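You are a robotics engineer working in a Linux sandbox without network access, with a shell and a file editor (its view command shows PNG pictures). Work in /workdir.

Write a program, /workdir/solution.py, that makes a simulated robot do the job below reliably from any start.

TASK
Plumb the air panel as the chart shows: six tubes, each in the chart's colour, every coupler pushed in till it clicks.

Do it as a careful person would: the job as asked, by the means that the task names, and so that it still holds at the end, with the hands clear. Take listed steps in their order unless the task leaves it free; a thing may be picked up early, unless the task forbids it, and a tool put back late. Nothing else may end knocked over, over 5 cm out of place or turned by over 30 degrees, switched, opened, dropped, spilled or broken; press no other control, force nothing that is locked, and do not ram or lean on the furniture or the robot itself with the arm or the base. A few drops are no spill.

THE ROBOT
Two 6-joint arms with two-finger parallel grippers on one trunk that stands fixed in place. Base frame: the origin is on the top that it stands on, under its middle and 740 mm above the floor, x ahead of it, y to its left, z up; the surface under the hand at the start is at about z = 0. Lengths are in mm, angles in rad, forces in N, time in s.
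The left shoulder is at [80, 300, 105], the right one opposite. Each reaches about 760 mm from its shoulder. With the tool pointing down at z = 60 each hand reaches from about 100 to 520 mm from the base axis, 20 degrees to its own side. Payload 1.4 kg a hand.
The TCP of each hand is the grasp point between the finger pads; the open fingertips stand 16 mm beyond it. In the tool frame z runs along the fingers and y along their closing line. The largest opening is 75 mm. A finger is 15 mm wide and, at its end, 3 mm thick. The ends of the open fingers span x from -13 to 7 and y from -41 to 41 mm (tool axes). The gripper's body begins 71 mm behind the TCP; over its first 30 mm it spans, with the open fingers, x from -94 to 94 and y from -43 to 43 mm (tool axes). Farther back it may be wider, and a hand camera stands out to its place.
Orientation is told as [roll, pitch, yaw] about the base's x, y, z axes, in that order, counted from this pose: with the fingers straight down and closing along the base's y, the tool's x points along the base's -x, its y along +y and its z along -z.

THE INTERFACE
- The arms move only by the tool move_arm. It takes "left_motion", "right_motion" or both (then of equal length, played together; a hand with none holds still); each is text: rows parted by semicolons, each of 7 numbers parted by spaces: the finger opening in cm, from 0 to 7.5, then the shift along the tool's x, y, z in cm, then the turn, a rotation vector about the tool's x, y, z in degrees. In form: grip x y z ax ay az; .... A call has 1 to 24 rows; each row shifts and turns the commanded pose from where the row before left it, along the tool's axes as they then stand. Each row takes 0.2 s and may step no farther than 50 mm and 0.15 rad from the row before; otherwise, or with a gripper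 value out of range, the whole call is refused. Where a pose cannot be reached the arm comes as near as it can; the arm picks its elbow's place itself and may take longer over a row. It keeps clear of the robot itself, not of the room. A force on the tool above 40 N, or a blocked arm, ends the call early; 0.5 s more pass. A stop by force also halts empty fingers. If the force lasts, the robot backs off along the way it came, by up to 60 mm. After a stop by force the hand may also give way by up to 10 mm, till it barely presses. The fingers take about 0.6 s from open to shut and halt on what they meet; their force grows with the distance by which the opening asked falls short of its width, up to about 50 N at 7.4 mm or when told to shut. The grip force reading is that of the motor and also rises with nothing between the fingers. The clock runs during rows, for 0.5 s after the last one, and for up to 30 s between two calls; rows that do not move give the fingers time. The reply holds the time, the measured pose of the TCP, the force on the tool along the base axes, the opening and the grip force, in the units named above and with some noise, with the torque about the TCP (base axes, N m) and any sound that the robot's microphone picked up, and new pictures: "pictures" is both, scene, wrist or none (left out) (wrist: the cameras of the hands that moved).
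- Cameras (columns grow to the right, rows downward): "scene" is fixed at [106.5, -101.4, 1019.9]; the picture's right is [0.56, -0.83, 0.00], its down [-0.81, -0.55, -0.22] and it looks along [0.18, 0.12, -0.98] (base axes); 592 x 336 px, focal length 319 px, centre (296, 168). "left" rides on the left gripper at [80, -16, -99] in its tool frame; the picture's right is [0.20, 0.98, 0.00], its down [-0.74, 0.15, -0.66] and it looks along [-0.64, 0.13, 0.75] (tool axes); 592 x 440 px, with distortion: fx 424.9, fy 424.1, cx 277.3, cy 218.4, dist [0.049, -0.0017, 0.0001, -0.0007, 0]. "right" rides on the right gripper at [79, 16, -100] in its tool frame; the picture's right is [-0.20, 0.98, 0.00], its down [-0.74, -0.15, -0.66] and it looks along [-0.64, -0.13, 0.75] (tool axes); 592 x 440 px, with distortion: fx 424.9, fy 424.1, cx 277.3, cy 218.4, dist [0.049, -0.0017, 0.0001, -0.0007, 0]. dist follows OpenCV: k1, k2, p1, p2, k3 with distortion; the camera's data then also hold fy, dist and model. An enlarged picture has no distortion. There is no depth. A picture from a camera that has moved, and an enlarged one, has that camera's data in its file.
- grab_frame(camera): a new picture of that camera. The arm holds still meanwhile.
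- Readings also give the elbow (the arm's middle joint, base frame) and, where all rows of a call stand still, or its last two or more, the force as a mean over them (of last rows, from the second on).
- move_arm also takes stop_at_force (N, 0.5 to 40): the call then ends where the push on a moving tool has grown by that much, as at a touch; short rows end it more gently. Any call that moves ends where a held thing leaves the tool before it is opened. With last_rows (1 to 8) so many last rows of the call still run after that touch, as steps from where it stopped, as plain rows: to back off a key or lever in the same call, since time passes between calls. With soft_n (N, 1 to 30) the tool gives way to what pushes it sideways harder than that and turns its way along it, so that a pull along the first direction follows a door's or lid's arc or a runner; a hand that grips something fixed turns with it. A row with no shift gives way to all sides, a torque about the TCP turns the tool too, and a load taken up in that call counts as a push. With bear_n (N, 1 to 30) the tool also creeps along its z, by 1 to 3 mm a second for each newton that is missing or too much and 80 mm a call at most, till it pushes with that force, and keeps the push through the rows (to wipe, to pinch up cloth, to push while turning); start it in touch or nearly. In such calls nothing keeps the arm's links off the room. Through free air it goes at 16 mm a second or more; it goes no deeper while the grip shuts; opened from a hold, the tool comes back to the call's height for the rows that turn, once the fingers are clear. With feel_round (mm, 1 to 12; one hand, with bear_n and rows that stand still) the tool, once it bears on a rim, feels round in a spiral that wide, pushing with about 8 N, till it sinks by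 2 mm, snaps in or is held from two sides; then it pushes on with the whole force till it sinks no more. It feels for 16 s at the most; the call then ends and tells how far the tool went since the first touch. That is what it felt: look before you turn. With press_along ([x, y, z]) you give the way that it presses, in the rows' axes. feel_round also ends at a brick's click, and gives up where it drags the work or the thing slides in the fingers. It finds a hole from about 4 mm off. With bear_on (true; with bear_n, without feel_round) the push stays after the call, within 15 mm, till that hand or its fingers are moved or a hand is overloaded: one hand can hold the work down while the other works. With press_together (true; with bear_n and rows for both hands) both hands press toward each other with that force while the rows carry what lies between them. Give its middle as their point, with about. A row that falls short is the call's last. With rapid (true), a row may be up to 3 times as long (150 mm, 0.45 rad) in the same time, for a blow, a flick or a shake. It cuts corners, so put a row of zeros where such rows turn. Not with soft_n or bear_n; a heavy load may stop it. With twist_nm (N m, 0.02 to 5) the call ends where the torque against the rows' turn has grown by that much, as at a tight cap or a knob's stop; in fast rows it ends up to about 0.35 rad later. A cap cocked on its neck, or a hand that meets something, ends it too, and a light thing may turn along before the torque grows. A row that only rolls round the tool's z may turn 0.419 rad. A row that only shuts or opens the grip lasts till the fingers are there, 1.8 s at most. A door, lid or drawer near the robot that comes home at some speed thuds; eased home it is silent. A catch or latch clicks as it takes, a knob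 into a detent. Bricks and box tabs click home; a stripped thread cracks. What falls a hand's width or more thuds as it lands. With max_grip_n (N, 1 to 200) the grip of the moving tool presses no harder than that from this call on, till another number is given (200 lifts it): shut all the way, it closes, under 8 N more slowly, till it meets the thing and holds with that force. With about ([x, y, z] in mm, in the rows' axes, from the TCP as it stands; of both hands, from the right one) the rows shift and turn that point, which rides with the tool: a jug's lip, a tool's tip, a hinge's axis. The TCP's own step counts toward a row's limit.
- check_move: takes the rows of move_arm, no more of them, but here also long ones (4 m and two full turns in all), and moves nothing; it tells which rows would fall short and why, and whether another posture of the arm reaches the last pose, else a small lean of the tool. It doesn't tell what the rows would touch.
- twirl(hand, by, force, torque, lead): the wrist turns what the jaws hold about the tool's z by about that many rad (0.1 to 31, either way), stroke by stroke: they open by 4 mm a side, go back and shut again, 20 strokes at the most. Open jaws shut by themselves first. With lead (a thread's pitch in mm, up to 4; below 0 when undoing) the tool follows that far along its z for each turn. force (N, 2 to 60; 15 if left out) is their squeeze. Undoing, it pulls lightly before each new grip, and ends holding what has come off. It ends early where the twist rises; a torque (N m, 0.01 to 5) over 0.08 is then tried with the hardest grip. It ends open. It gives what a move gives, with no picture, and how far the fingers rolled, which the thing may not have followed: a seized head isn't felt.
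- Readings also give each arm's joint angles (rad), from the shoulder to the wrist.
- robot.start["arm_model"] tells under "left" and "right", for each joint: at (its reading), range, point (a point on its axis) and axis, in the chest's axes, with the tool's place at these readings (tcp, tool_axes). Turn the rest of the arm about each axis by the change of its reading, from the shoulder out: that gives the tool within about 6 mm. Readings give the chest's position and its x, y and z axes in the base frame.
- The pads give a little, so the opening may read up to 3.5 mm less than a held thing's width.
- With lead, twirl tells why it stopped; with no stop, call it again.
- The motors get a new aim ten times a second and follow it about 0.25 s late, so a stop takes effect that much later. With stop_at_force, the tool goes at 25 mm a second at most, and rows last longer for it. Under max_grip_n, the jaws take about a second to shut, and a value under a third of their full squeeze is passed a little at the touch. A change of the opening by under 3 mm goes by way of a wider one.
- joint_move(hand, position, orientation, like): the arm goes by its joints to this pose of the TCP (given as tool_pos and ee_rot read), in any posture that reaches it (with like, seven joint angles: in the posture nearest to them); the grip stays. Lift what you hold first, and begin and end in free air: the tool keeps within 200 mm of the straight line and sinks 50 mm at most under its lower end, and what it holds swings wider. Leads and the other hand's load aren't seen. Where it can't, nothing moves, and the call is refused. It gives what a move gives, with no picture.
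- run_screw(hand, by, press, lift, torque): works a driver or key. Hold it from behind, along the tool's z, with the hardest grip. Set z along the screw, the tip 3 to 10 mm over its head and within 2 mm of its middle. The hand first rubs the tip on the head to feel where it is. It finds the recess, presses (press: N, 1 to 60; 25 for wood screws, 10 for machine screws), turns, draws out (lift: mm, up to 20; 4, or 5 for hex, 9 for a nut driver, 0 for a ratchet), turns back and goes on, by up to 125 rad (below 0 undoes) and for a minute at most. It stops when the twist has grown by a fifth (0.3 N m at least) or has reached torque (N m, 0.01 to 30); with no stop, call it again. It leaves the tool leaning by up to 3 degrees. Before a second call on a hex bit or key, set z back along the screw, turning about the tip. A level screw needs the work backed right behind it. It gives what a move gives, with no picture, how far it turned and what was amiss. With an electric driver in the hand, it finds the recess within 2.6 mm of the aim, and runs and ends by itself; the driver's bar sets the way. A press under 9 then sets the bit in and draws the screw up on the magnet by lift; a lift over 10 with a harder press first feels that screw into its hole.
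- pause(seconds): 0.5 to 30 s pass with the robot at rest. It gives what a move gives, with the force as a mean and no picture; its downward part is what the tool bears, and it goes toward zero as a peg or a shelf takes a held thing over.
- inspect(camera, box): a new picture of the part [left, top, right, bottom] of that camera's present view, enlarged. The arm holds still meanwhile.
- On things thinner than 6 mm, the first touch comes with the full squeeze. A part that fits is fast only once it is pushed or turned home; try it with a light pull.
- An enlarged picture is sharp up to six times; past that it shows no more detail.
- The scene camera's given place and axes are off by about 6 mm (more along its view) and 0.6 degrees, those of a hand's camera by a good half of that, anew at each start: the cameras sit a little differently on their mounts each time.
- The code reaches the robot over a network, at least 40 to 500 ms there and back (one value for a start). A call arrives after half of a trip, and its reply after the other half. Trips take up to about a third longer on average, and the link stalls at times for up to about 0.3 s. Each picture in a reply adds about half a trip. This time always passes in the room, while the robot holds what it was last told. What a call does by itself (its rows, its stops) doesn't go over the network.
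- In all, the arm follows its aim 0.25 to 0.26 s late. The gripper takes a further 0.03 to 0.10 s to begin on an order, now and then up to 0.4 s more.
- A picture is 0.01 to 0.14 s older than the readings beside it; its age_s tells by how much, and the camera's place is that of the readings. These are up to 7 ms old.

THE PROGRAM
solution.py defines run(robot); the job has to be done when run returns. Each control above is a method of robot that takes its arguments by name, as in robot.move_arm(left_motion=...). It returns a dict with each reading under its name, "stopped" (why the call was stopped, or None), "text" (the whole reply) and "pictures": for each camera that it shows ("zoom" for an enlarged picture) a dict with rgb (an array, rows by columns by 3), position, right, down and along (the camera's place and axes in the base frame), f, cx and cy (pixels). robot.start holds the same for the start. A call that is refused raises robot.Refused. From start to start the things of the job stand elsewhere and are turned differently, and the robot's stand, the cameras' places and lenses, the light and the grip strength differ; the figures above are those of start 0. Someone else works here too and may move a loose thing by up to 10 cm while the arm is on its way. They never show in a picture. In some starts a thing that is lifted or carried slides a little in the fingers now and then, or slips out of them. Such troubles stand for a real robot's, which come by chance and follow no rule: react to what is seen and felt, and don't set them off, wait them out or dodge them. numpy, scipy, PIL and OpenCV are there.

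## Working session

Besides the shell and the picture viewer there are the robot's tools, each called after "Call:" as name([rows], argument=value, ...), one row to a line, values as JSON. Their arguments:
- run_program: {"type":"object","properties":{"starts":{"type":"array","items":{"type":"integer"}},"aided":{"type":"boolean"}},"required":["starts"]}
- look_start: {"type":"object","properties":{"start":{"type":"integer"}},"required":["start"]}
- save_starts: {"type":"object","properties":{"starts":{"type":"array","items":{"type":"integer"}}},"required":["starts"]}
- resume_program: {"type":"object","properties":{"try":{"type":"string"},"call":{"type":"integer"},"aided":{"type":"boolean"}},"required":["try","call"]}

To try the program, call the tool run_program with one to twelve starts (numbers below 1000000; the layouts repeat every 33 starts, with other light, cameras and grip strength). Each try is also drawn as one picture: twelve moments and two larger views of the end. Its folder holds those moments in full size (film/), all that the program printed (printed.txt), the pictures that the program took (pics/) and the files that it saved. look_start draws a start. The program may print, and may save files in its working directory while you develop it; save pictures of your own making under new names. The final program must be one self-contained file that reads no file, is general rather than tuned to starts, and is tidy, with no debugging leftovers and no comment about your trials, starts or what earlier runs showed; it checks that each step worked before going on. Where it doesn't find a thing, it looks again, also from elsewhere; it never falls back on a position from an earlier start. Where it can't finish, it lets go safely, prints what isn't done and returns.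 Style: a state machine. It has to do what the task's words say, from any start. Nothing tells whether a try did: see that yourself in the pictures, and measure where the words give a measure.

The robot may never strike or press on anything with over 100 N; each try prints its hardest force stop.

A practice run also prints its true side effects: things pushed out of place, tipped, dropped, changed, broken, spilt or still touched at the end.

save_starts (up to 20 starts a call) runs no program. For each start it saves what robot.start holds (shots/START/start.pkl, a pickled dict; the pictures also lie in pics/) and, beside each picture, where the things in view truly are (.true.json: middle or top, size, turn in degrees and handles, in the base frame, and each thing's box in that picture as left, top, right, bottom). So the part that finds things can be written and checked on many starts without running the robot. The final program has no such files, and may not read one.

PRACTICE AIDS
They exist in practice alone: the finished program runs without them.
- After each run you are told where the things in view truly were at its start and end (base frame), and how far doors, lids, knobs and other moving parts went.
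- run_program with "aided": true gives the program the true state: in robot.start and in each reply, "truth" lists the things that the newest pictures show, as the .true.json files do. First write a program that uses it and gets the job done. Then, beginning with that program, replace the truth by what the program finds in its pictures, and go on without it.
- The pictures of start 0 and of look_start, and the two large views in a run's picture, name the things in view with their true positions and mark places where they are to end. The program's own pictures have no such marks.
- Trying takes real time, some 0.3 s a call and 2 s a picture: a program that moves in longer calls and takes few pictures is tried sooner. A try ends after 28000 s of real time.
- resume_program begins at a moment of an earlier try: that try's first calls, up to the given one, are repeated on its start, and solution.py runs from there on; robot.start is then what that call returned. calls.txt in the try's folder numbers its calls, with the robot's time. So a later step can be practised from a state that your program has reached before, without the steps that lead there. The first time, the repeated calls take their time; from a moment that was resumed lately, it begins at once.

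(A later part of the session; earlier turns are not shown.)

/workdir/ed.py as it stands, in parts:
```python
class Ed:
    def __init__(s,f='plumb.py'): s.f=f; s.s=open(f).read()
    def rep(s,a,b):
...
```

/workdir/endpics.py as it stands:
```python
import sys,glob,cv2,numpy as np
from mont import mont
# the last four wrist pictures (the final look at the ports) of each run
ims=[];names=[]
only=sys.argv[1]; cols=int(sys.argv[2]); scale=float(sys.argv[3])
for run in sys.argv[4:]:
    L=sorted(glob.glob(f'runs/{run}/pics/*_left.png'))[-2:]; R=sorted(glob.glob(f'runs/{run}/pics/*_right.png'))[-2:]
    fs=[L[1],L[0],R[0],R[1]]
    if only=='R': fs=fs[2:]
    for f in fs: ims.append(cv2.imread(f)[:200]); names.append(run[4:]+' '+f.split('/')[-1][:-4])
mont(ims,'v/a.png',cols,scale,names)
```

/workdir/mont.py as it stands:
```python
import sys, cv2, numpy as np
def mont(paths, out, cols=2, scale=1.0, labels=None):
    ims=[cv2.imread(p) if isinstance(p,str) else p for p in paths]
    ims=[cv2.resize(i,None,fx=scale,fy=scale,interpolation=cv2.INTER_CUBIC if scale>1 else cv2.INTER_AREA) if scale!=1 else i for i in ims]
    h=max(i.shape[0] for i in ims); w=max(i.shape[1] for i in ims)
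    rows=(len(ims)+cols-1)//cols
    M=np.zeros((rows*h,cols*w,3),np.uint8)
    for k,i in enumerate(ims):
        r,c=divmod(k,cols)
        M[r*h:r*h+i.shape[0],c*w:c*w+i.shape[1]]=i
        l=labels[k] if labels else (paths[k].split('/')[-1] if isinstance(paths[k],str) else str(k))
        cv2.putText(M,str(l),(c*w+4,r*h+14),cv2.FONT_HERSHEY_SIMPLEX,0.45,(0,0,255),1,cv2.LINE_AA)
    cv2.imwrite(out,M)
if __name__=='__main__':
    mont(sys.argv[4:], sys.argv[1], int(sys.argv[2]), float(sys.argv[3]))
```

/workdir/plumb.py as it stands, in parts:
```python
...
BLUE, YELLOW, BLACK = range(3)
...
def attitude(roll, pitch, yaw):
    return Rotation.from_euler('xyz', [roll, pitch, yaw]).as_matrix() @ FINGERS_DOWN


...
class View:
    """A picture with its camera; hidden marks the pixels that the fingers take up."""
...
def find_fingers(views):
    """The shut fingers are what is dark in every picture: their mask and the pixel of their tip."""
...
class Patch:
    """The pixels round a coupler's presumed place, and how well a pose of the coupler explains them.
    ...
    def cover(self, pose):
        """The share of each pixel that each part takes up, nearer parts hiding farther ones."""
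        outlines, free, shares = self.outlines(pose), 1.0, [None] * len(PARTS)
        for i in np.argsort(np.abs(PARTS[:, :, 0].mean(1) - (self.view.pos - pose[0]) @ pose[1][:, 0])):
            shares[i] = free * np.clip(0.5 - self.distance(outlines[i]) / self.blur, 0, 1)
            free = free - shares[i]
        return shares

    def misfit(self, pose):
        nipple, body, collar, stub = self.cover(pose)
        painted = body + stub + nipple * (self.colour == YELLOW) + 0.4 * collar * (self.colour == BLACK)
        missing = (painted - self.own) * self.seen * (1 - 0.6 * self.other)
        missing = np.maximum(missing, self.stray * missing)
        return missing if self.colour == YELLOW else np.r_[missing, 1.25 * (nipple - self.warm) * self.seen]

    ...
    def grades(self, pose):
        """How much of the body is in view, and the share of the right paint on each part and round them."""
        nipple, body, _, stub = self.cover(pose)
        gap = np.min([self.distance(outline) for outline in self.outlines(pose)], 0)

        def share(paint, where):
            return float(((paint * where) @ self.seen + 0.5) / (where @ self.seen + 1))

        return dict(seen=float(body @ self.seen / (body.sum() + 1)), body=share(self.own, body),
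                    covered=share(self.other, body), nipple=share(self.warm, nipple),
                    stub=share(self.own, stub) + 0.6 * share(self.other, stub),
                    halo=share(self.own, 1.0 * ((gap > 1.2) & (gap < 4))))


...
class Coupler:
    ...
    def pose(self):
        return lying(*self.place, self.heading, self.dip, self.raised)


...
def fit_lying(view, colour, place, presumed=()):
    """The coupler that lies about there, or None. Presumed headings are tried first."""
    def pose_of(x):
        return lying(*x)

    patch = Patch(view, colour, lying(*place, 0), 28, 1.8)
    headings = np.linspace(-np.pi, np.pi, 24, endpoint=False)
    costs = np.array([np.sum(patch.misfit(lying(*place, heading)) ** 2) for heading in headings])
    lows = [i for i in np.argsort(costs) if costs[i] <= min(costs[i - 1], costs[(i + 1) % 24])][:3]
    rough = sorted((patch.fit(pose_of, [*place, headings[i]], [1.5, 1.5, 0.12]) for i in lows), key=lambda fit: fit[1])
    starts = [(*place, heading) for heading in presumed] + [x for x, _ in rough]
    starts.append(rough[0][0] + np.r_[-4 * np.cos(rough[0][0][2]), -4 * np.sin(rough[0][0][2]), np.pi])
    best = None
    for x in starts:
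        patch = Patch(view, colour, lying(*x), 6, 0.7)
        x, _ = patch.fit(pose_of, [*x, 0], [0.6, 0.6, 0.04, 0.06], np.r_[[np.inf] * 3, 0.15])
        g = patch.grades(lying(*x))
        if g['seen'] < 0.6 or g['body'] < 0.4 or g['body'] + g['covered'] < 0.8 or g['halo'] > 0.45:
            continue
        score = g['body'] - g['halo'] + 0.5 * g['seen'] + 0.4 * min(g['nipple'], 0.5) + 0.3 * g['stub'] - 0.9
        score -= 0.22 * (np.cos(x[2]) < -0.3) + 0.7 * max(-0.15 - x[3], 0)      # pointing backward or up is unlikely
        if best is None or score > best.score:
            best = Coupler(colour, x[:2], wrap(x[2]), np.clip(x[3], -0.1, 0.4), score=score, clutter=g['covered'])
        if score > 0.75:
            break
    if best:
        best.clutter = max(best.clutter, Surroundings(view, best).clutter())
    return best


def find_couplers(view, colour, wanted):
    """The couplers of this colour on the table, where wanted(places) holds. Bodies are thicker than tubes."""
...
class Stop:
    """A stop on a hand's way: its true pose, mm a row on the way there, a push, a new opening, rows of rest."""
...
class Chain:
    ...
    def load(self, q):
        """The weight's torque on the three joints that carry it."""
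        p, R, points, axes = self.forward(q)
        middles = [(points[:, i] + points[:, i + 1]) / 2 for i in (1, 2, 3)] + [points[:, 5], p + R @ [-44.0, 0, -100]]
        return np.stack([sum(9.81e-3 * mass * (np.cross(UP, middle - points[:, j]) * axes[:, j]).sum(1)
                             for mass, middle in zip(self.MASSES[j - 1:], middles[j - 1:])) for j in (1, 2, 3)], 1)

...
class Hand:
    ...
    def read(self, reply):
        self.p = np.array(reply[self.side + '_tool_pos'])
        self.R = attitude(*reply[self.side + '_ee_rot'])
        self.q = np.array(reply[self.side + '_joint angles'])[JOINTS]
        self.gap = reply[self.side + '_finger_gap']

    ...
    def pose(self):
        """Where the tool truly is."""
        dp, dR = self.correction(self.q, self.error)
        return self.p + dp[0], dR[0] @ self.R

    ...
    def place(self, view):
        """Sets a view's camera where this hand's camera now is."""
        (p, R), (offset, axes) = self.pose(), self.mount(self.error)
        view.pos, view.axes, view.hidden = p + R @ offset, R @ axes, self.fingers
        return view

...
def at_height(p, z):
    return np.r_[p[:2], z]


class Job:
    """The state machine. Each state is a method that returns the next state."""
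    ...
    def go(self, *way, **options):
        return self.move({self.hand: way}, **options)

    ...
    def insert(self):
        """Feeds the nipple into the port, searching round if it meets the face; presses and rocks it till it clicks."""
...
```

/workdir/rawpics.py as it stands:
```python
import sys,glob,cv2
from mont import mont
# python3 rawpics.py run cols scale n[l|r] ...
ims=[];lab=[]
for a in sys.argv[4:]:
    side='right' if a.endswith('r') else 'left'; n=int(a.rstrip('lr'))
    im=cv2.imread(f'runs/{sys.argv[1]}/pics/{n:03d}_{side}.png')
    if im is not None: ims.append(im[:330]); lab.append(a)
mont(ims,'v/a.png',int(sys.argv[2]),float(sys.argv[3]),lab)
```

View /workdir/v/a.png

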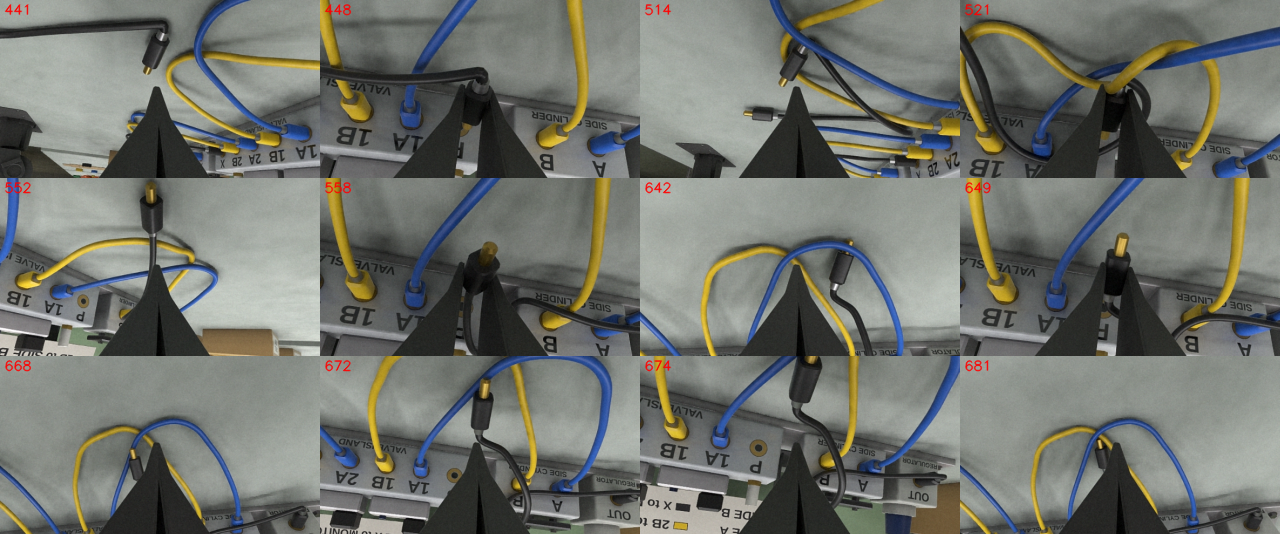

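```bash
cd /workdir && cat > rawview.py <<'EOF'
import json,cv2,numpy as np,glob,plumb
from plumb import *
def raw(run,n,side='left'):
    f=f'runs/{run}/pics/{n:03d}_{side}'
    j=json.load(open(f+'.json')); j['rgb']=cv2.imread(f+'.png')[...,::-1].copy()
    v=View(j); v.pos=np.array(j['position']); v.axes=np.c_[j['right'],j['down'],j['along']]
    return v
def fingers(run,side='left'):
    ns=[int(f.split('/')[-1][:3]) for f in sorted(glob.glob(f'runs/{run}/pics/*_{side}.png'))[1:8]]
    return find_fingers([raw(run,n,side) for n in ns])[0]
EOF
cat > t4.py <<'EOF'
from rawview import *
run='046_start425'; F=fingers(run)
og=Patch.grades
for n in (544,546,548,550,552,634,635,638,640,642,668,669,672,674,681,682):
    v=raw(run,n); v.hidden=F
    cs=find_couplers(v,BLACK,lambda P:(P[:,0]<400)&(P[:,0]>150)&(abs(P[:,1]-120)<130))
    print(n,[(c.place.round().tolist(),round(np.degrees(c.heading)),round(c.score,2),round(np.degrees(c.dip))) for c in cs])
EOF
python3 t4.py; cat evalflip.py | head -50
```

```text
544 [([286.0, 19.0], 51, np.float64(0.6), 8)]
546 [([281.0, 14.0], 47, np.float64(0.76), 0)]
548 [([283.0, 16.0], 65, np.float64(0.67), 0), ([277.0, 7.0], 63, np.float64(0.64), -6)]
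550 [([273.0, 11.0], -126, np.float64(0.6), 0)]
552 [([273.0, 11.0], -125, np.float64(0.57), 0)]
634 [([312.0, 148.0], -7, np.float64(0.53), 18)]
635 [([312.0, 150.0], -17, np.float64(0.65), 21)]
638 [([313.0, 153.0], 1, np.float64(0.31), -6)]
640 [([311.0, 149.0], -35, np.float64(0.51), 12)]
642 [([314.0, 149.0], 4, np.float64(0.52), 17)]
668 [([347.0, 93.0], -2, np.float64(0.55), -6)]
669 [([346.0, 92.0], -20, np.float64(0.34), 13), ([328.0, 98.0], -24, np.float64(0.18), 22)]
672 [([377.0, 102.0], -3, np.float64(0.56), -1), ([350.0, 99.0], -177, np.float64(0.67), 20)]
674 [([375.0, 107.0], -1, np.float64(0.51), 0), ([349.0, 102.0], -177, np.float64(0.55), 13)]
681 [([334.0, 104.0], 7, np.float64(0.59), 0)]
682 [([323.0, 111.0], 179, np.float64(0.62), 8)]
import glob,pickle,numpy as np,data,plumb,sys,time
from plumb import *
from multiprocessing import Pool
def f(run):
    out=[]
    for k,(n,s,side,v,d,truth) in enumerate(data.views(run,('approach','scan'))):
        panel=d['panel']; T=[t for t in truth or [] if t['name'].endswith('coupler') and t['centre'][2]<20]
        if panel is None: continue
        job=Job.__new__(Job); job.__dict__.update(d)
        for col in {tube.colour for tube in CHART if job.open_ports(tube)}:
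            if col==0 and k%3: continue
            for c in find_couplers(v,col,job.on_table):
                if c.score<0.25 or not job.is_loose(v,c): continue
                best=None
                for t in T:
                    if t['name'].startswith(COLOURS[col]):
                        g=panel[:2]+turn(panel[2]*UP)[:2,:2]@(np.array(t['centre'][:2])-[445,panel[1]-5]); dd=np.linalg.norm(g-c.place)
                        if dd<22 and (best is None or dd<best[0]): best=(dd,np.degrees(wrap(c.heading-panel[2]-np.radians(t['yaw']+90))),t['yaw']+90)
                out.append((run,n,s,side,col,*c.place,np.degrees(c.heading),c.score,best))
    return out
if __name__=='__main__':
    t0=time.time()
    runs=[r[5:] for p in ('025','027','029') for r in sorted(glob.glob(f'runs/{p}*'))]
    with Pool(2) as p: R=sum(p.map(f,runs,1),[])
    pickle.dump(R,open(sys.argv[1],'wb'))
    for col in range(3):
        M=[r for r in R if r[4]==col and r[-1]]; e=np.abs([r[-1][1] for r in M]); sc=np.array([r[8] for r in M]); th=np.abs([wrap(np.radians(r[-1][2])) for r in M])
        print(COLOURS[col],'matched',len(M),'unmatched',sum(r[4]==col and not r[-1] for r in R),'flips',(e>120).sum(),'flips>.7',((e>120)&(sc>.7)).sum(),'off>15',((e>15)&(e<=120)).sum(),'true backward',(th>1.9).sum(),'of them flipped',((th>1.9)&(e>120)).sum(),'good score',np.percentile(sc[e<15],[5,25,50]).round(2))
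    print(time.time()-t0)
```

```bash
cd /workdir && cat > shake.py <<'EOF'
import cv2,numpy as np
def run(robot):
    def mv(rows,**k):
        r=robot.move_arm(left_motion='; '.join(' '.join(map(str,x)) for x in rows),pictures='none',**k); return r
    def gap(name):
        r=mv([[0,0,0,0,0,0,0]]*2); print(name,r['left_finger_gap'],r['left_tool_pos'],r['stopped']); return r['left_finger_gap']<2
    Z=[4.5,0,0,0,0,0,0]
    if gap('start'): return
    tests=[('updown',[Z]+[[4.5,0,0,-9,0,0,0],Z,[4.5,0,0,9,0,0,0],Z]*3,True),
           ('flick',[Z,[4.5,0,0,-4,0,0,0]]+[[4.5,0,0,0,0,25,0],[4.5,0,0,0,0,-25,0]]*4+[[4.5,0,0,4,0,0,0]],True),
           ('roll',[Z]+[[4.5,0,0,0,0,0,23]]*3+[[4.5,0,0,0,0,0,-23]]*6+[[4.5,0,0,0,0,0,23]]*3,False),
           ('side',[Z]+[[4.5,0,9,0,0,0,0],Z,[4.5,0,-9,0,0,0,0],Z]*3,True)]
    for name,rows,rapid in tests:
        mv(rows,rapid=rapid)
        if gap(name): return
    for i in range(8):
        mv([[3,0,0,0,0,0,0]])
        if gap('chew%d'%i): return
EOF
cp shake.py solution.py; (python3 evalflip.py flip_v11.pkl > flip_v11.txt 2>&1 &)
```

```text
(no output)
```

Call:
resume_program(try="046_start425", call=144)

```text
start 425: the program ran to its end; ended at 287 s after 25 calls; force stops 0; side effects: ap black0 tube a is still touched; ap black0 tube is still touched; picture: runs/049_start425/film.png
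truly, at the start (base frame, mm): black air tube middle [188.0, 189.0, 5.0]; black coupler middle [277.0, 267.0, 8.0], turned -62.0 degrees; black coupler middle [297.0, 172.0, 7.0], turned -78.0 degrees; blue air tube middle [291.0, 252.0, 4.0]; blue coupler middle [398.0, 230.0, 7.0], turned -119.0 degrees; blue coupler middle [366.0, 174.0, 7.0], turned -117.0 degrees; yellow air tube middle [262.0, 112.0, 4.0]; yellow coupler middle [377.0, 109.0, 7.0], turned -119.0 degrees; yellow coupler middle [345.0, 54.0, 7.0], turned -119.0 degrees; blue air tube middle [266.0, -42.0, 4.0]; blue coupler middle [374.0, -24.0, 7.0], turned -97.0 degrees; blue coupler middle [366.0, -87.0, 7.0], turned -97.0 degrees; yellow air tube middle [221.0, -210.0, 4.0]; yellow coupler middle [326.0, -182.0, 7.0], turned -92.0 degrees; yellow coupler middle [324.0, -246.0, 7.0], turned -92.0 degrees; black air tube middle [282.0, -398.0, 4.0]
truly, at the end (base frame, mm): black air tube middle [273.0, 166.0, 93.0]; black coupler middle [289.0, 145.0, 229.0], turned -178.0 degrees; black coupler middle [304.0, 50.0, 7.0], turned -144.0 degrees; blue air tube middle [337.0, 134.0, 28.0]; blue coupler middle [435.0, 50.0, 40.0], turned -90.0 degrees; yellow air tube middle [338.0, 79.0, 26.0]; yellow coupler middle [435.0, 10.0, 40.0], turned -90.0 degrees; blue air tube middle [338.0, -110.0, 21.0]; blue coupler middle [435.0, -30.0, 40.0], turned -90.0 degrees; blue coupler middle [435.0, -190.0, 40.0], turned -90.0 degrees; yellow air tube middle [339.0, -154.0, 23.0]; yellow coupler middle [435.0, -70.0, 40.0], turned -90.0 degrees; yellow coupler middle [435.0, -240.0, 40.0], turned -90.0 degrees; black air tube middle [344.0, -215.0, 27.0]; black coupler middle [435.0, -110.0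, 40.0], turned -90.0 degrees; black coupler middle [435.0, -320.0, 40.0], turned -90.0 degrees
start 9.1 [309.4, 163.5, 196.8] None
updown 9.7 [295.7, 162.3, 241.4] None
flick 9.7 [295.5, 162.6, 242.4] None
roll 9.7 [292.7, 162.8, 240.7] None
side 9.7 [293.7, 167.5, 243.8] None
chew0 9.7 [293.7, 167.5, 243.8] None
chew1 9.7 [293.7, 167.5, 243.8] None
chew2 9.7 [293.7, 167.5, 243.8] None
chew3 9.7 [293.6, 167.6, 243.7] None
chew4 9.7 [293.6, 167.6, 243.7] None
chew5 9.7 [293.6, 167.6, 243.7] None
chew6 9.7 [293.6, 167.6, 243.7] None
chew7 9.7 [293.6, 167.6, 243.7] None
```

```bash
cd /workdir && cp plumb_v11.py solution.py; cat flip_v11.txt
```

```text
(no output)
```

```bash
cd /workdir && cat > shake.py <<'EOF'
import sys; sys.path.insert(0,'/workdir')
import cv2,numpy as np,plumb
from plumb import *
def run(robot):
    s=robot.start
    if 'left' not in s['pictures']: s['pictures'].update(robot.grab_frame(camera='left')['pictures'])
    if 'right' not in s['pictures']: s['pictures'].update(robot.grab_frame(camera='right')['pictures'])
    job=Job(robot); h=job.hand=job.hands['left']
    def gap(name):
        job.go(Stop(opening=0,wait=2),pictures='wrist'); print(name,h.gap,h.p,job.reply['stopped']); return h.gap<2
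    R=attitude(0,-0.3,0)
    job.go(Stop(np.array([250,340,100.]),R,opening=45),Stop(np.array([250,340,45.]),R))
    r=robot.move_arm(left_motion='; '.join(['4.5 0.12 0 0.38 0 0 0']*12),stop_at_force=8,pictures='none'); h.read(r); z=h.p[2]; print('touch',h.p,r['stopped'])
    job.go(Stop(np.array([250,340,90.]),R))
    for name,pitch,d,dz in (('back',-0.3,(-60,0),2),('fwd',-0.3,(60,0),2),('left',-0.3,(0,50),2),('right',-0.3,(0,-50),2),('backlow',-0.7,(-60,0),-4),('fwdlow',0.3,(60,0),-1)):
        R=attitude(0,pitch,0); d=np.r_[d,0]; p=np.array([260,340,z+dz])-d/2
        job.go(Stop(at_height(p,70),R,opening=45),Stop(p,R,12),Stop(p+d,R,12))
        print('   ',job.reply['left_wrist_force'],job.reply['stopped'])
        job.go(Stop(at_height(p+d,90),R,15))
        if gap(name): return
EOF
cp shake.py solution.py; cat flip_v11.txt
```

```text
blue matched 299 unmatched 0 flips 1 flips>.7 0 off>15 3 true backward 0 of them flipped 0 good score [0.74 0.89 0.91]
yellow matched 763 unmatched 4 flips 1 flips>.7 0 off>15 6 true backward 0 of them flipped 0 good score [0.73 0.95 0.97]
black matched 735 unmatched 586 flips 8 flips>.7 0 off>15 18 true backward 0 of them flipped 0 good score [0.72 0.9  0.94]
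218.1496706008911
```

Call:
resume_program(try="046_start425", call=144)

```text
start 425: the program ran to its end; ended at 287 s after 23 calls; force stops 0; side effects: ap black0 tube a is still touched; ap black0 tube is still touched; picture: runs/050_start425/film.png
truly, at the start (base frame, mm): black air tube middle [188.0, 189.0, 5.0]; black coupler middle [277.0, 267.0, 8.0], turned -62.0 degrees; black coupler middle [297.0, 172.0, 7.0], turned -78.0 degrees; blue air tube middle [291.0, 252.0, 4.0]; blue coupler middle [398.0, 230.0, 7.0], turned -119.0 degrees; blue coupler middle [366.0, 174.0, 7.0], turned -117.0 degrees; yellow air tube middle [262.0, 112.0, 4.0]; yellow coupler middle [377.0, 109.0, 7.0], turned -119.0 degrees; yellow coupler middle [345.0, 54.0, 7.0], turned -119.0 degrees; blue air tube middle [266.0, -42.0, 4.0]; blue coupler middle [374.0, -24.0, 7.0], turned -97.0 degrees; blue coupler middle [366.0, -87.0, 7.0], turned -97.0 degrees; yellow air tube middle [221.0, -210.0, 4.0]; yellow coupler middle [326.0, -182.0, 7.0], turned -92.0 degrees; yellow coupler middle [324.0, -246.0, 7.0], turned -92.0 degrees; black air tube middle [282.0, -398.0, 4.0]
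truly, at the end (base frame, mm): black air tube middle [233.0, 236.0, 25.0]; black coupler middle [283.0, 315.0, 80.0], turned -180.0 degrees; blue air tube middle [338.0, 135.0, 27.0]; blue coupler middle [435.0, 220.0, 40.0], turned -89.0 degrees; blue coupler middle [435.0, 50.0, 40.0], turned -90.0 degrees; yellow air tube middle [338.0, 80.0, 26.0]; yellow coupler middle [435.0, 170.0, 40.0], turned -90.0 degrees; yellow coupler middle [435.0, 10.0, 40.0], turned -90.0 degrees; blue air tube middle [338.0, -110.0, 21.0]; blue coupler middle [435.0, -30.0, 40.0], turned -90.0 degrees; blue coupler middle [435.0, -190.0, 40.0], turned -90.0 degrees; yellow air tube middle [339.0, -154.0, 23.0]; yellow coupler middle [435.0, -70.0, 40.0], turned -90.0 degrees; yellow coupler middle [435.0, -240.0, 40.0], turned -90.0 degrees; black air tube middle [344.0, -215.0, 27.0]; black coupler middle [435.0, -110.0, 40.0], turned -90.0 degrees
touch [251.2 340.9  36.2] None
    [0.2, -0.1, -0.2] None
back 9.5 [228.9 338.9  91. ] None
    [0.3, -0.3, 0.7] None
fwd 9.7 [289.3 341.4  87.7] None
    [-0.3, -0.8, -0.6] None
left 9.7 [259.9 364.9  88.9] None
    [0.6, -0.1, -0.5] None
right 9.7 [260.1 314.2  89.5] None
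    [0.7, -0.3, 1.0] None
backlow 9.7 [266.  338.6  32.1] None
    [0.7, 0.0, 0.5] None
fwdlow 9.9 [290.1 339.9  87.4] None
```

```bash
cd /workdir && cp plumb_v11.py solution.py; cat flip_v11.txt
```

```text
blue matched 299 unmatched 0 flips 1 flips>.7 0 off>15 3 true backward 0 of them flipped 0 good score [0.74 0.89 0.91]
yellow matched 763 unmatched 4 flips 1 flips>.7 0 off>15 6 true backward 0 of them flipped 0 good score [0.73 0.95 0.97]
black matched 735 unmatched 586 flips 8 flips>.7 0 off>15 18 true backward 0 of them flipped 0 good score [0.72 0.9  0.94]
218.1496706008911
```

```bash
cd /workdir && python3 - <<'EOF'
s=open('shake.py').read()
i=s.index("    job.go(Stop(np.array([250,340,100.])"); j=s.index("    for name,pitch")
s=s[:i]+"    job.go(Stop(np.array([250,340,100.]),R,opening=45)); z=18\n"+s[j:]
s=s.replace("print('   ',job.reply['left_wrist_force']","print('   ',h.p,job.reply['left_wrist_force']")
open('shake.py','w').write(s)
EOF
cp shake.py solution.py
```

```text
(no output)
```

Call:
resume_program(try="046_start425", call=144)

```text
start 425: the program ran to its end; ended at 284 s after 21 calls; force stops 0; side effects: ap black0 tube a is still touched; ap black0 tube is still touched; picture: runs/051_start425/film.png
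truly, at the start (base frame, mm): black air tube middle [188.0, 189.0, 5.0]; black coupler middle [277.0, 267.0, 8.0], turned -62.0 degrees; black coupler middle [297.0, 172.0, 7.0], turned -78.0 degrees; blue air tube middle [291.0, 252.0, 4.0]; blue coupler middle [398.0, 230.0, 7.0], turned -119.0 degrees; blue coupler middle [366.0, 174.0, 7.0], turned -117.0 degrees; yellow air tube middle [262.0, 112.0, 4.0]; yellow coupler middle [377.0, 109.0, 7.0], turned -119.0 degrees; yellow coupler middle [345.0, 54.0, 7.0], turned -119.0 degrees; blue air tube middle [266.0, -42.0, 4.0]; blue coupler middle [374.0, -24.0, 7.0], turned -97.0 degrees; blue coupler middle [366.0, -87.0, 7.0], turned -97.0 degrees; yellow air tube middle [221.0, -210.0, 4.0]; yellow coupler middle [326.0, -182.0, 7.0], turned -92.0 degrees; yellow coupler middle [324.0, -246.0, 7.0], turned -92.0 degrees; black air tube middle [282.0, -398.0, 4.0]
truly, at the end (base frame, mm): black air tube middle [214.0, 228.0, 4.0]; black coupler middle [262.0, 309.0, 8.0], turned -179.0 degrees; blue air tube middle [338.0, 135.0, 27.0]; blue coupler middle [435.0, 220.0, 40.0], turned -89.0 degrees; blue coupler middle [435.0, 50.0, 40.0], turned -90.0 degrees; yellow air tube middle [338.0, 82.0, 25.0]; yellow coupler middle [435.0, 170.0, 40.0], turned -90.0 degrees; yellow coupler middle [435.0, 10.0, 40.0], turned -90.0 degrees; blue air tube middle [338.0, -110.0, 21.0]; blue coupler middle [435.0, -30.0, 40.0], turned -90.0 degrees; blue coupler middle [435.0, -190.0, 40.0], turned -90.0 degrees; yellow air tube middle [339.0, -154.0, 23.0]; yellow coupler middle [435.0, -70.0, 40.0], turned -90.0 degrees; yellow coupler middle [435.0, -240.0, 40.0], turned -90.0 degrees; black air tube middle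 [344.0, -215.0, 27.0]; black coupler middle [435.0, -110.0, 40.0], turned -90.0 degrees
    [265.  339.5  19.4] [2.2, 0.0, 3.9] None
back 9.3 [261.5 334.4  19. ] None
    [260.3 333.   20. ] [-0.2, -3.7, 7.7] None
fwd 9.5 [284.4 342.7  85. ] None
    [258.5 315.8  28.1] [0.3, -0.8, 0.4] None
left 9.7 [260.3 363.4  88.4] None
    [261.1 316.4  21.3] [1.6, 0.6, 0.4] None
right 9.7 [259.8 314.6  88.9] None
    [262.2 341.2  22.5] [2.3, 0.5, 2.4] None
backlow 9.7 [258.1 336.4  21.9] None
    [257.2 340.8  21.9] [-0.3, 0.1, 0.8] None
fwdlow 9.5 [256.8 337.2  21.2] None
```

```bash
cd /workdir && cp plumb_v11.py solution.py
```

```text
(no output)
```

```bash
cd /workdir && sed -i 's/p=np.array(\[260,340,z+dz\])/p=np.array([330,360,z+dz])/; s/np.array(\[250,340,100.\])/np.array([330,360,100.])/; s/(.backlow.,-0.7/("backlow",-0.6/; s/,(.fwdlow.,0.3,(60,0),-1)//' shake.py && sed -i "s/job.reply\['stopped'\])\$/job.reply['stopped'],'reach' in job.reply['text'])/" shake.py && tail -8 shake.py && cp shake.py solution.py
```

```text
    R=attitude(0,-0.3,0)
    job.go(Stop(np.array([330,360,100.]),R,opening=45)); z=18
    for name,pitch,d,dz in (('back',-0.3,(-60,0),2),('fwd',-0.3,(60,0),2),('left',-0.3,(0,50),2),('right',-0.3,(0,-50),2),("backlow",-0.6,(-60,0),-4)):
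        R=attitude(0,pitch,0); d=np.r_[d,0]; p=np.array([330,360,z+dz])-d/2
        job.go(Stop(at_height(p,70),R,opening=45),Stop(p,R,12),Stop(p+d,R,12))
        print('   ',h.p,job.reply['left_wrist_force'],job.reply['stopped'],'reach' in job.reply['text'])
        job.go(Stop(at_height(p+d,90),R,15))
        if gap(name): return
```

Call:
resume_program(try="046_start425", call=144)

```text
start 425: the program ran to its end; ended at 285 s after 18 calls; force stops 0; side effects: ap black0 tube a is still touched; ap black0 tube is still touched; picture: runs/052_start425/film.png
truly, at the start (base frame, mm): black air tube middle [188.0, 189.0, 5.0]; black coupler middle [277.0, 267.0, 8.0], turned -62.0 degrees; black coupler middle [297.0, 172.0, 7.0], turned -78.0 degrees; blue air tube middle [291.0, 252.0, 4.0]; blue coupler middle [398.0, 230.0, 7.0], turned -119.0 degrees; blue coupler middle [366.0, 174.0, 7.0], turned -117.0 degrees; yellow air tube middle [262.0, 112.0, 4.0]; yellow coupler middle [377.0, 109.0, 7.0], turned -119.0 degrees; yellow coupler middle [345.0, 54.0, 7.0], turned -119.0 degrees; blue air tube middle [266.0, -42.0, 4.0]; blue coupler middle [374.0, -24.0, 7.0], turned -97.0 degrees; blue coupler middle [366.0, -87.0, 7.0], turned -97.0 degrees; yellow air tube middle [221.0, -210.0, 4.0]; yellow coupler middle [326.0, -182.0, 7.0], turned -92.0 degrees; yellow coupler middle [324.0, -246.0, 7.0], turned -92.0 degrees; black air tube middle [282.0, -398.0, 4.0]
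truly, at the end (base frame, mm): black air tube middle [235.0, 290.0, 16.0]; black coupler middle [293.0, 333.0, 68.0], turned -180.0 degrees; black coupler middle [305.0, 158.0, 7.0], turned -150.0 degrees; blue air tube middle [338.0, 136.0, 25.0]; blue coupler middle [435.0, 220.0, 40.0], turned -89.0 degrees; blue coupler middle [435.0, 50.0, 40.0], turned -90.0 degrees; yellow air tube middle [339.0, 79.0, 22.0]; yellow coupler middle [435.0, 170.0, 40.0], turned -90.0 degrees; yellow coupler middle [435.0, 10.0, 40.0], turned -90.0 degrees; blue air tube middle [338.0, -110.0, 21.0]; blue coupler middle [435.0, -30.0, 40.0], turned -90.0 degrees; blue coupler middle [435.0, -190.0, 40.0], turned -90.0 degrees; yellow air tube middle [339.0, -154.0, 23.0]; yellow coupler middle [435.0, -70.0, 40.0], turned -90.0 degrees; yellow coupler middle [435.0, -240.0, 40.0], turned -90.0 degrees; black air tube middle [344.0, -215.0, 27.0]
    [314.6 360.3  19.1] [2.9, 0.7, 4.1] None False
back 9.5 [288.9 359.4  88.6] None
    [324.3 356.8  17.9] [-7.7, 1.2, 5.4] None False
fwd 9.7 [386.1 361.5  94.5] None
    [329.2 385.7  20.9] [-0.3, -0.5, -0.3] None False
left 9.7 [328.9 383.9  89.2] None
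    [332.6 338.2  20.9] [2.1, 0.6, 2.6] None False
right 9.7 [328.6 333.7  88.1] None
    [310.6 360.   21.9] [2.2, 1.1, 2.3] None False
backlow 9.7 [292.2 359.2  83.6] None
```

```bash
cd /workdir && cp plumb_v11.py solution.py
```

```text
(no output)
```

```bash
cd /workdir && python3 - <<'EOF'
s=open('plumb.py').read()
def rep(a,b):
    global s
    assert s.count(a)==1,a
    s=s.replace(a,b)
rep('''        nipple, body, _, stub = self.cover(pose)
        gap =''','''        nipple, body, collar, stub = self.cover(pose)
        gap =''')
rep('''                    covered=share(self.other, body), nipple=share(self.warm, nipple),
''','''                    covered=share(self.other, body), nipple=share(self.warm, nipple), collar=share(self.warm, collar),
''')
rep('''        if best is None or score > best.score:
''','''        score -= 0.7 * (colour != YELLOW) * max(g['collar'] - g['nipple'], 0)     # brass shows at the wrong end
        if best is None or score > best.score:
''')
open('plumb.py','w').write(s)
EOF
awk 'length>120' plumb.py; cat >> t4.py <<'EOF'
for n,place,h in ((550,(273,11),55),(552,(273,11),55),(642,(314,149),4),(672,(350,99),0),(674,(349,102),0)):
    v=raw(run,n); v.hidden=F; c=fit_lying(v,BLACK,np.array(place,float),[np.radians(h)])
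    print('presumed',n,c and (c.place.round().tolist(),round(np.degrees(c.heading)),round(c.score,2)))
EOF
python3 t4.py | sed 's/np.float64//g'; python3 evalflip.py flip_v12.pkl
```

```text
544 [([286.0, 19.0], 51, (0.6), 8)]
546 [([281.0, 14.0], 47, (0.76), 0)]
548 [([283.0, 16.0], 65, (0.67), 0), ([274.0, 1.0], -126, (0.48), 9)]
550 [([273.0, 11.0], -126, (0.6), 0)]
552 [([273.0, 11.0], -125, (0.57), 0)]
634 [([312.0, 148.0], -7, (0.53), 18)]
635 [([312.0, 150.0], -17, (0.65), 21)]
638 [([313.0, 153.0], 1, (0.31), -6)]
640 [([311.0, 149.0], -35, (0.51), 12)]
642 [([314.0, 149.0], 4, (0.52), 17)]
668 [([350.0, 93.0], -7, (0.51), -4)]
669 [([346.0, 92.0], -20, (0.34), 13), ([328.0, 98.0], -24, (0.03), 22)]
672 [([377.0, 102.0], -3, (0.56), -1), ([350.0, 99.0], -177, (0.67), 20)]
674 [([375.0, 107.0], -1, (0.51), 0), ([349.0, 102.0], -177, (0.55), 13)]
681 [([334.0, 104.0], 7, (0.59), 0)]
682 [([323.0, 111.0], 179, (0.62), 8)]
presumed 550 ([273.0, 11.0], -126, (0.6))
presumed 552 ([273.0, 11.0], -125, (0.59))
presumed 642 ([315.0, 149.0], 4, (0.52))
presumed 672 ([350.0, 99.0], -177, (0.65))
presumed 674 ([348.0, 102.0], -177, (0.55))
blue matched 299 unmatched 0 flips 1 flips>.7 0 off>15 3 true backward 0 of them flipped 0 good score [0.74 0.89 0.91]
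yellow matched 763 unmatched 4 flips 1 flips>.7 0 off>15 6 true backward 0 of them flipped 0 good score [0.73 0.95 0.97]
black matched 735 unmatched 581 flips 8 flips>.7 0 off>15 18 true backward 0 of them flipped 0 good score [0.72 0.9  0.94]
171.40641117095947
```

```bash
cd /workdir && cat > t5.py <<'EOF'
from rawview import *
import plumb_v11 as old
run='046_start425'; F=fingers(run)
for n,place,h in ((544,(280,14),-130),(546,(278,12),-130),(548,(276,8),-130),(550,(273,11),55),(552,(273,11),55),(550,(281,14),47),(552,(277,14),55)):
    v=raw(run,n); v.hidden=F; out=[]
    for m in (old,plumb):
        c=m.fit_lying(v,BLACK,np.array(place,float),[np.radians(h)])
        out.append(c and (c.place.round().tolist(),round(np.degrees(c.heading)),round(float(c.score),2)))
    print(n,h,out)
EOF
python3 t5.py; python3 rawpics.py 046_start425 4 0.54 544 546 548 550
```

```text
544 -130 [([286.0, 19.0], 51, 0.6), ([286.0, 19.0], 51, 0.6)]
546 -130 [([281.0, 15.0], 46, 0.74), ([281.0, 15.0], 46, 0.74)]
548 -130 [([283.0, 16.0], 65, 0.67), ([283.0, 16.0], 65, 0.67)]
550 55 [([277.0, 16.0], 53, 0.6), ([273.0, 11.0], -126, 0.6)]
552 55 [([276.0, 15.0], 54, 0.61), ([273.0, 11.0], -125, 0.59)]
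550 47 [([277.0, 16.0], 54, 0.6), ([273.0, 11.0], -125, 0.6)]
552 55 [([277.0, 16.0], 54, 0.61), ([273.0, 11.0], -127, 0.58)]
```

View /workdir/v/a.png

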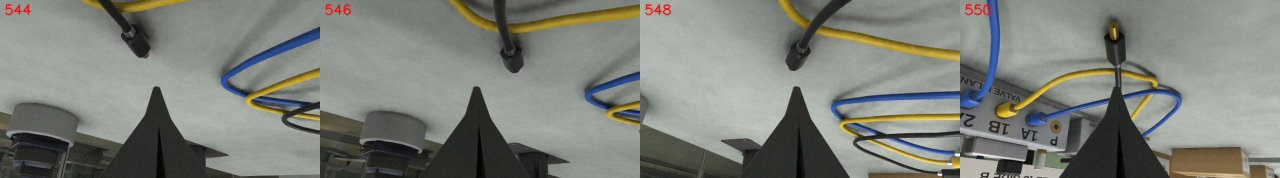

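```bash
cd /workdir && python3 - <<'EOF'
s=open('plumb.py').read()
a='''        score -= 0.22 * (np.cos(x[2]) < -0.3) + 0.7 * max(-0.15 - x[3], 0)      # pointing backward or up is unlikely
'''
assert s.count(a)==1
s=s.replace(a,'''        backward = np.cos(x[2]) < -0.3 and all(np.cos(x[2] - heading) < 0.5 for heading in presumed)
        score -= 0.22 * backward + 0.7 * max(-0.15 - x[3], 0)       # pointing backward or up is unlikely
''')
open('plumb.py','w').write(s)
EOF
awk 'length>120' plumb.py; python3 t5.py; cat wrap.py; cp plumb.py plumb_v12.py; sed -i 's/LIMIT\[0\]=[0-9]*/LIMIT[0]=1300/' wrap.py; grep -q LIMIT wrap.py || sed -i 's/^def run/dev.LIMIT[0]=1300\ndef run/' wrap.py; cp wrap.py solution.py; cat solution.py
```

```text
544 -130 [([286.0, 19.0], 51, 0.6), ([286.0, 19.0], 51, 0.6)]
546 -130 [([281.0, 15.0], 46, 0.74), ([281.0, 15.0], 46, 0.74)]
548 -130 [([283.0, 16.0], 65, 0.67), ([274.0, 1.0], -126, 0.7)]
550 55 [([277.0, 16.0], 53, 0.6), ([273.0, 11.0], -126, 0.6)]
552 55 [([276.0, 15.0], 54, 0.61), ([273.0, 11.0], -125, 0.59)]
550 47 [([277.0, 16.0], 54, 0.6), ([273.0, 11.0], -125, 0.6)]
552 55 [([277.0, 16.0], 54, 0.61), ([273.0, 11.0], -127, 0.58)]
import sys; sys.path.insert(0,'/workdir')
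import dev
def run(robot): dev.drive(robot)
import sys; sys.path.insert(0,'/workdir')
import dev
dev.LIMIT[0]=1300
def run(robot): dev.drive(robot)
```

```bash
cd /workdir && cat > t6.py <<'EOF'
from rawview import *
run='046_start425'; F=fingers(run)
og=Patch.grades
def g(s,pose):
    r=og(s,pose); print('    ',pose[0].round(),round(np.degrees(np.arctan2(pose[1][1,0],pose[1][0,0]))),'dip',round(np.degrees(-np.arcsin(pose[1][2,0]))),{k:round(v,2) for k,v in r.items()}); return r
Patch.grades=g
for n,place,h in ((544,(280,14),-130),(544,(276,10),-126),(546,(278,12),-130),(546,(275,8),-126)):
    v=raw(run,n); v.hidden=F; print(n,place)
    c=fit_lying(v,BLACK,np.array(place,float),[np.radians(h)])
EOF
python3 t6.py
```

```text
544 (280, 14)
     [280.  13.   8.] -132 dip 6 {'seen': 1.0, 'body': 0.95, 'covered': 0.03, 'nipple': 0.02, 'collar': 0.14, 'stub': 0.55, 'halo': 0.46}
     [286.  19.   8.] 51 dip 8 {'seen': 1.0, 'body': 0.86, 'covered': 0.08, 'nipple': 0.78, 'collar': 0.02, 'stub': 0.96, 'halo': 0.35}
     [279.  12.   8.] -132 dip 6 {'seen': 1.0, 'body': 0.96, 'covered': 0.02, 'nipple': 0.02, 'collar': 0.08, 'stub': 0.55, 'halo': 0.46}
     [277.  15.   7.] 117 dip 0 {'seen': 1.0, 'body': 0.84, 'covered': 0.0, 'nipple': 0.0, 'collar': 0.0, 'stub': 0.01, 'halo': 0.26}
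     [282.  15.   9.] -132 dip 10 {'seen': 1.0, 'body': 0.93, 'covered': 0.05, 'nipple': 0.02, 'collar': 0.17, 'stub': 0.55, 'halo': 0.5}
544 (276, 10)
     [277.   9.   9.] -130 dip 13 {'seen': 1.0, 'body': 0.99, 'covered': 0.0, 'nipple': 0.03, 'collar': 0.0, 'stub': 0.72, 'halo': 0.38}
     [285.  19.   8.] 54 dip 8 {'seen': 1.0, 'body': 0.87, 'covered': 0.09, 'nipple': 0.79, 'collar': 0.02, 'stub': 0.95, 'halo': 0.34}
     [273.   5.   8.] -122 dip 9 {'seen': 1.0, 'body': 0.97, 'covered': 0.0, 'nipple': 0.45, 'collar': 0.0, 'stub': 0.95, 'halo': 0.29}
     [275.  11.   7.] 119 dip 0 {'seen': 1.0, 'body': 0.83, 'covered': 0.0, 'nipple': 0.0, 'collar': 0.0, 'stub': 0.01, 'halo': 0.25}
     [282.  15.   9.] -131 dip 11 {'seen': 1.0, 'body': 0.93, 'covered': 0.05, 'nipple': 0.02, 'collar': 0.2, 'stub': 0.57, 'halo': 0.52}
546 (278, 12)
     [277.  10.   9.] -123 dip 12 {'seen': 1.0, 'body': 0.95, 'covered': 0.0, 'nipple': 0.06, 'collar': 0.0, 'stub': 0.95, 'halo': 0.24}
     [281.  15.   7.] 46 dip -2 {'seen': 1.0, 'body': 0.91, 'covered': 0.03, 'nipple': 0.54, 'collar': 0.07, 'stub': 0.96, 'halo': 0.25}
     [275.   9.   8.] -122 dip 9 {'seen': 1.0, 'body': 0.95, 'covered': 0.0, 'nipple': 0.04, 'collar': 0.0, 'stub': 0.97, 'halo': 0.19}
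     [277.  10.   9.] -125 dip 13 {'seen': 1.0, 'body': 0.96, 'covered': 0.0, 'nipple': 0.09, 'collar': 0.0, 'stub': 0.93, 'halo': 0.27}
546 (275, 8)
     [275.   8.   9.] -123 dip 10 {'seen': 1.0, 'body': 0.96, 'covered': 0.0, 'nipple': 0.05, 'collar': 0.0, 'stub': 0.97, 'halo': 0.19}
     [280.  14.   7.] 46 dip 0 {'seen': 1.0, 'body': 0.92, 'covered': 0.03, 'nipple': 0.53, 'collar': 0.06, 'stub': 0.92, 'halo': 0.22}
```

```bash
cd /workdir && ls && md5sum plumb.py plumb_v11.py plumb_v12.py solution.py && wc -l plumb.py && diff plumb_v11.py plumb.py; cat solution.py | head -50
```

```text
__pycache__
a_.py
brief.py
calls.py
core.py
data.py
depthstat.py
dev.py
ed.py
endpics.py
evaldip.py
evalfit.py
evalflip.py
evalports.py
evalports2.py
exp.py
firsts.pkl
fit0.py
fit1.py
flip0.pkl
flip1.pkl
flip2.pkl
flip_v11.pkl
flip_v11.txt
flip_v12.pkl
lay.py
lib.py
mkports.py
mkports2.py
mkset.py
mont.py
peek.py
pics
pics.py
plumb.py
plumb_tug.py
plumb_v1.py
plumb_v10.py
plumb_v11.py
plumb_v12.py
plumb_v2.py
plumb_v3.py
plumb_v4.py
plumb_v5.py
plumb_v6.py
plumb_v7.py
plumb_v8.py
plumb_v9.py
ports.pkl
ports2.pkl
pushes.pkl
rawpics.py
rawview.py
res.py
runs
see.py
set020.pkl
shake.py
shots
show.py
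solution.py
start0
stations.pkl
stations.py
stress.py
t0.py
t1.py
t2.py
t3.py
t4.py
t5.py
t6.py
tips.py
v
vis0.py
vox.py
wrap.py
4ded2798530e8f4f76d6d4acc88bfd40  plumb.py
eb85ec93281908919799592338c622ec  plumb_v11.py
4ded2798530e8f4f76d6d4acc88bfd40  plumb_v12.py
27712ffc0a71b0efdfdd62ee37353ded  solution.py
1368 plumb.py
312c312
<         nipple, body, _, stub = self.cover(pose)
---
>         nipple, body, collar, stub = self.cover(pose)
319c319
<                     covered=share(self.other, body), nipple=share(self.warm, nipple),
---
>                     covered=share(self.other, body), nipple=share(self.warm, nipple), collar=share(self.warm, collar),
411c411,413
<         score -= 0.22 * (np.cos(x[2]) < -0.3) + 0.7 * max(-0.15 - x[3], 0)      # pointing backward or up is unlikely
---
>         backward = np.cos(x[2]) < -0.3 and all(np.cos(x[2] - heading) < 0.5 for heading in presumed)
>         score -= 0.22 * backward + 0.7 * max(-0.15 - x[3], 0)       # pointing backward or up is unlikely
>         score -= 0.7 * (colour != YELLOW) * max(g['collar'] - g['nipple'], 0)     # brass shows at the wrong end
import sys; sys.path.insert(0,'/workdir')
import dev
dev.LIMIT[0]=1300
def run(robot): dev.drive(robot)
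```

```bash
cd /workdir && python3 endpics.py R 4 0.54 $(ls runs | grep ^046); ls -la v/a.png
```

```text
-rw-r--r-- 1 agent agent 1254544 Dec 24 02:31 v/a.png
```

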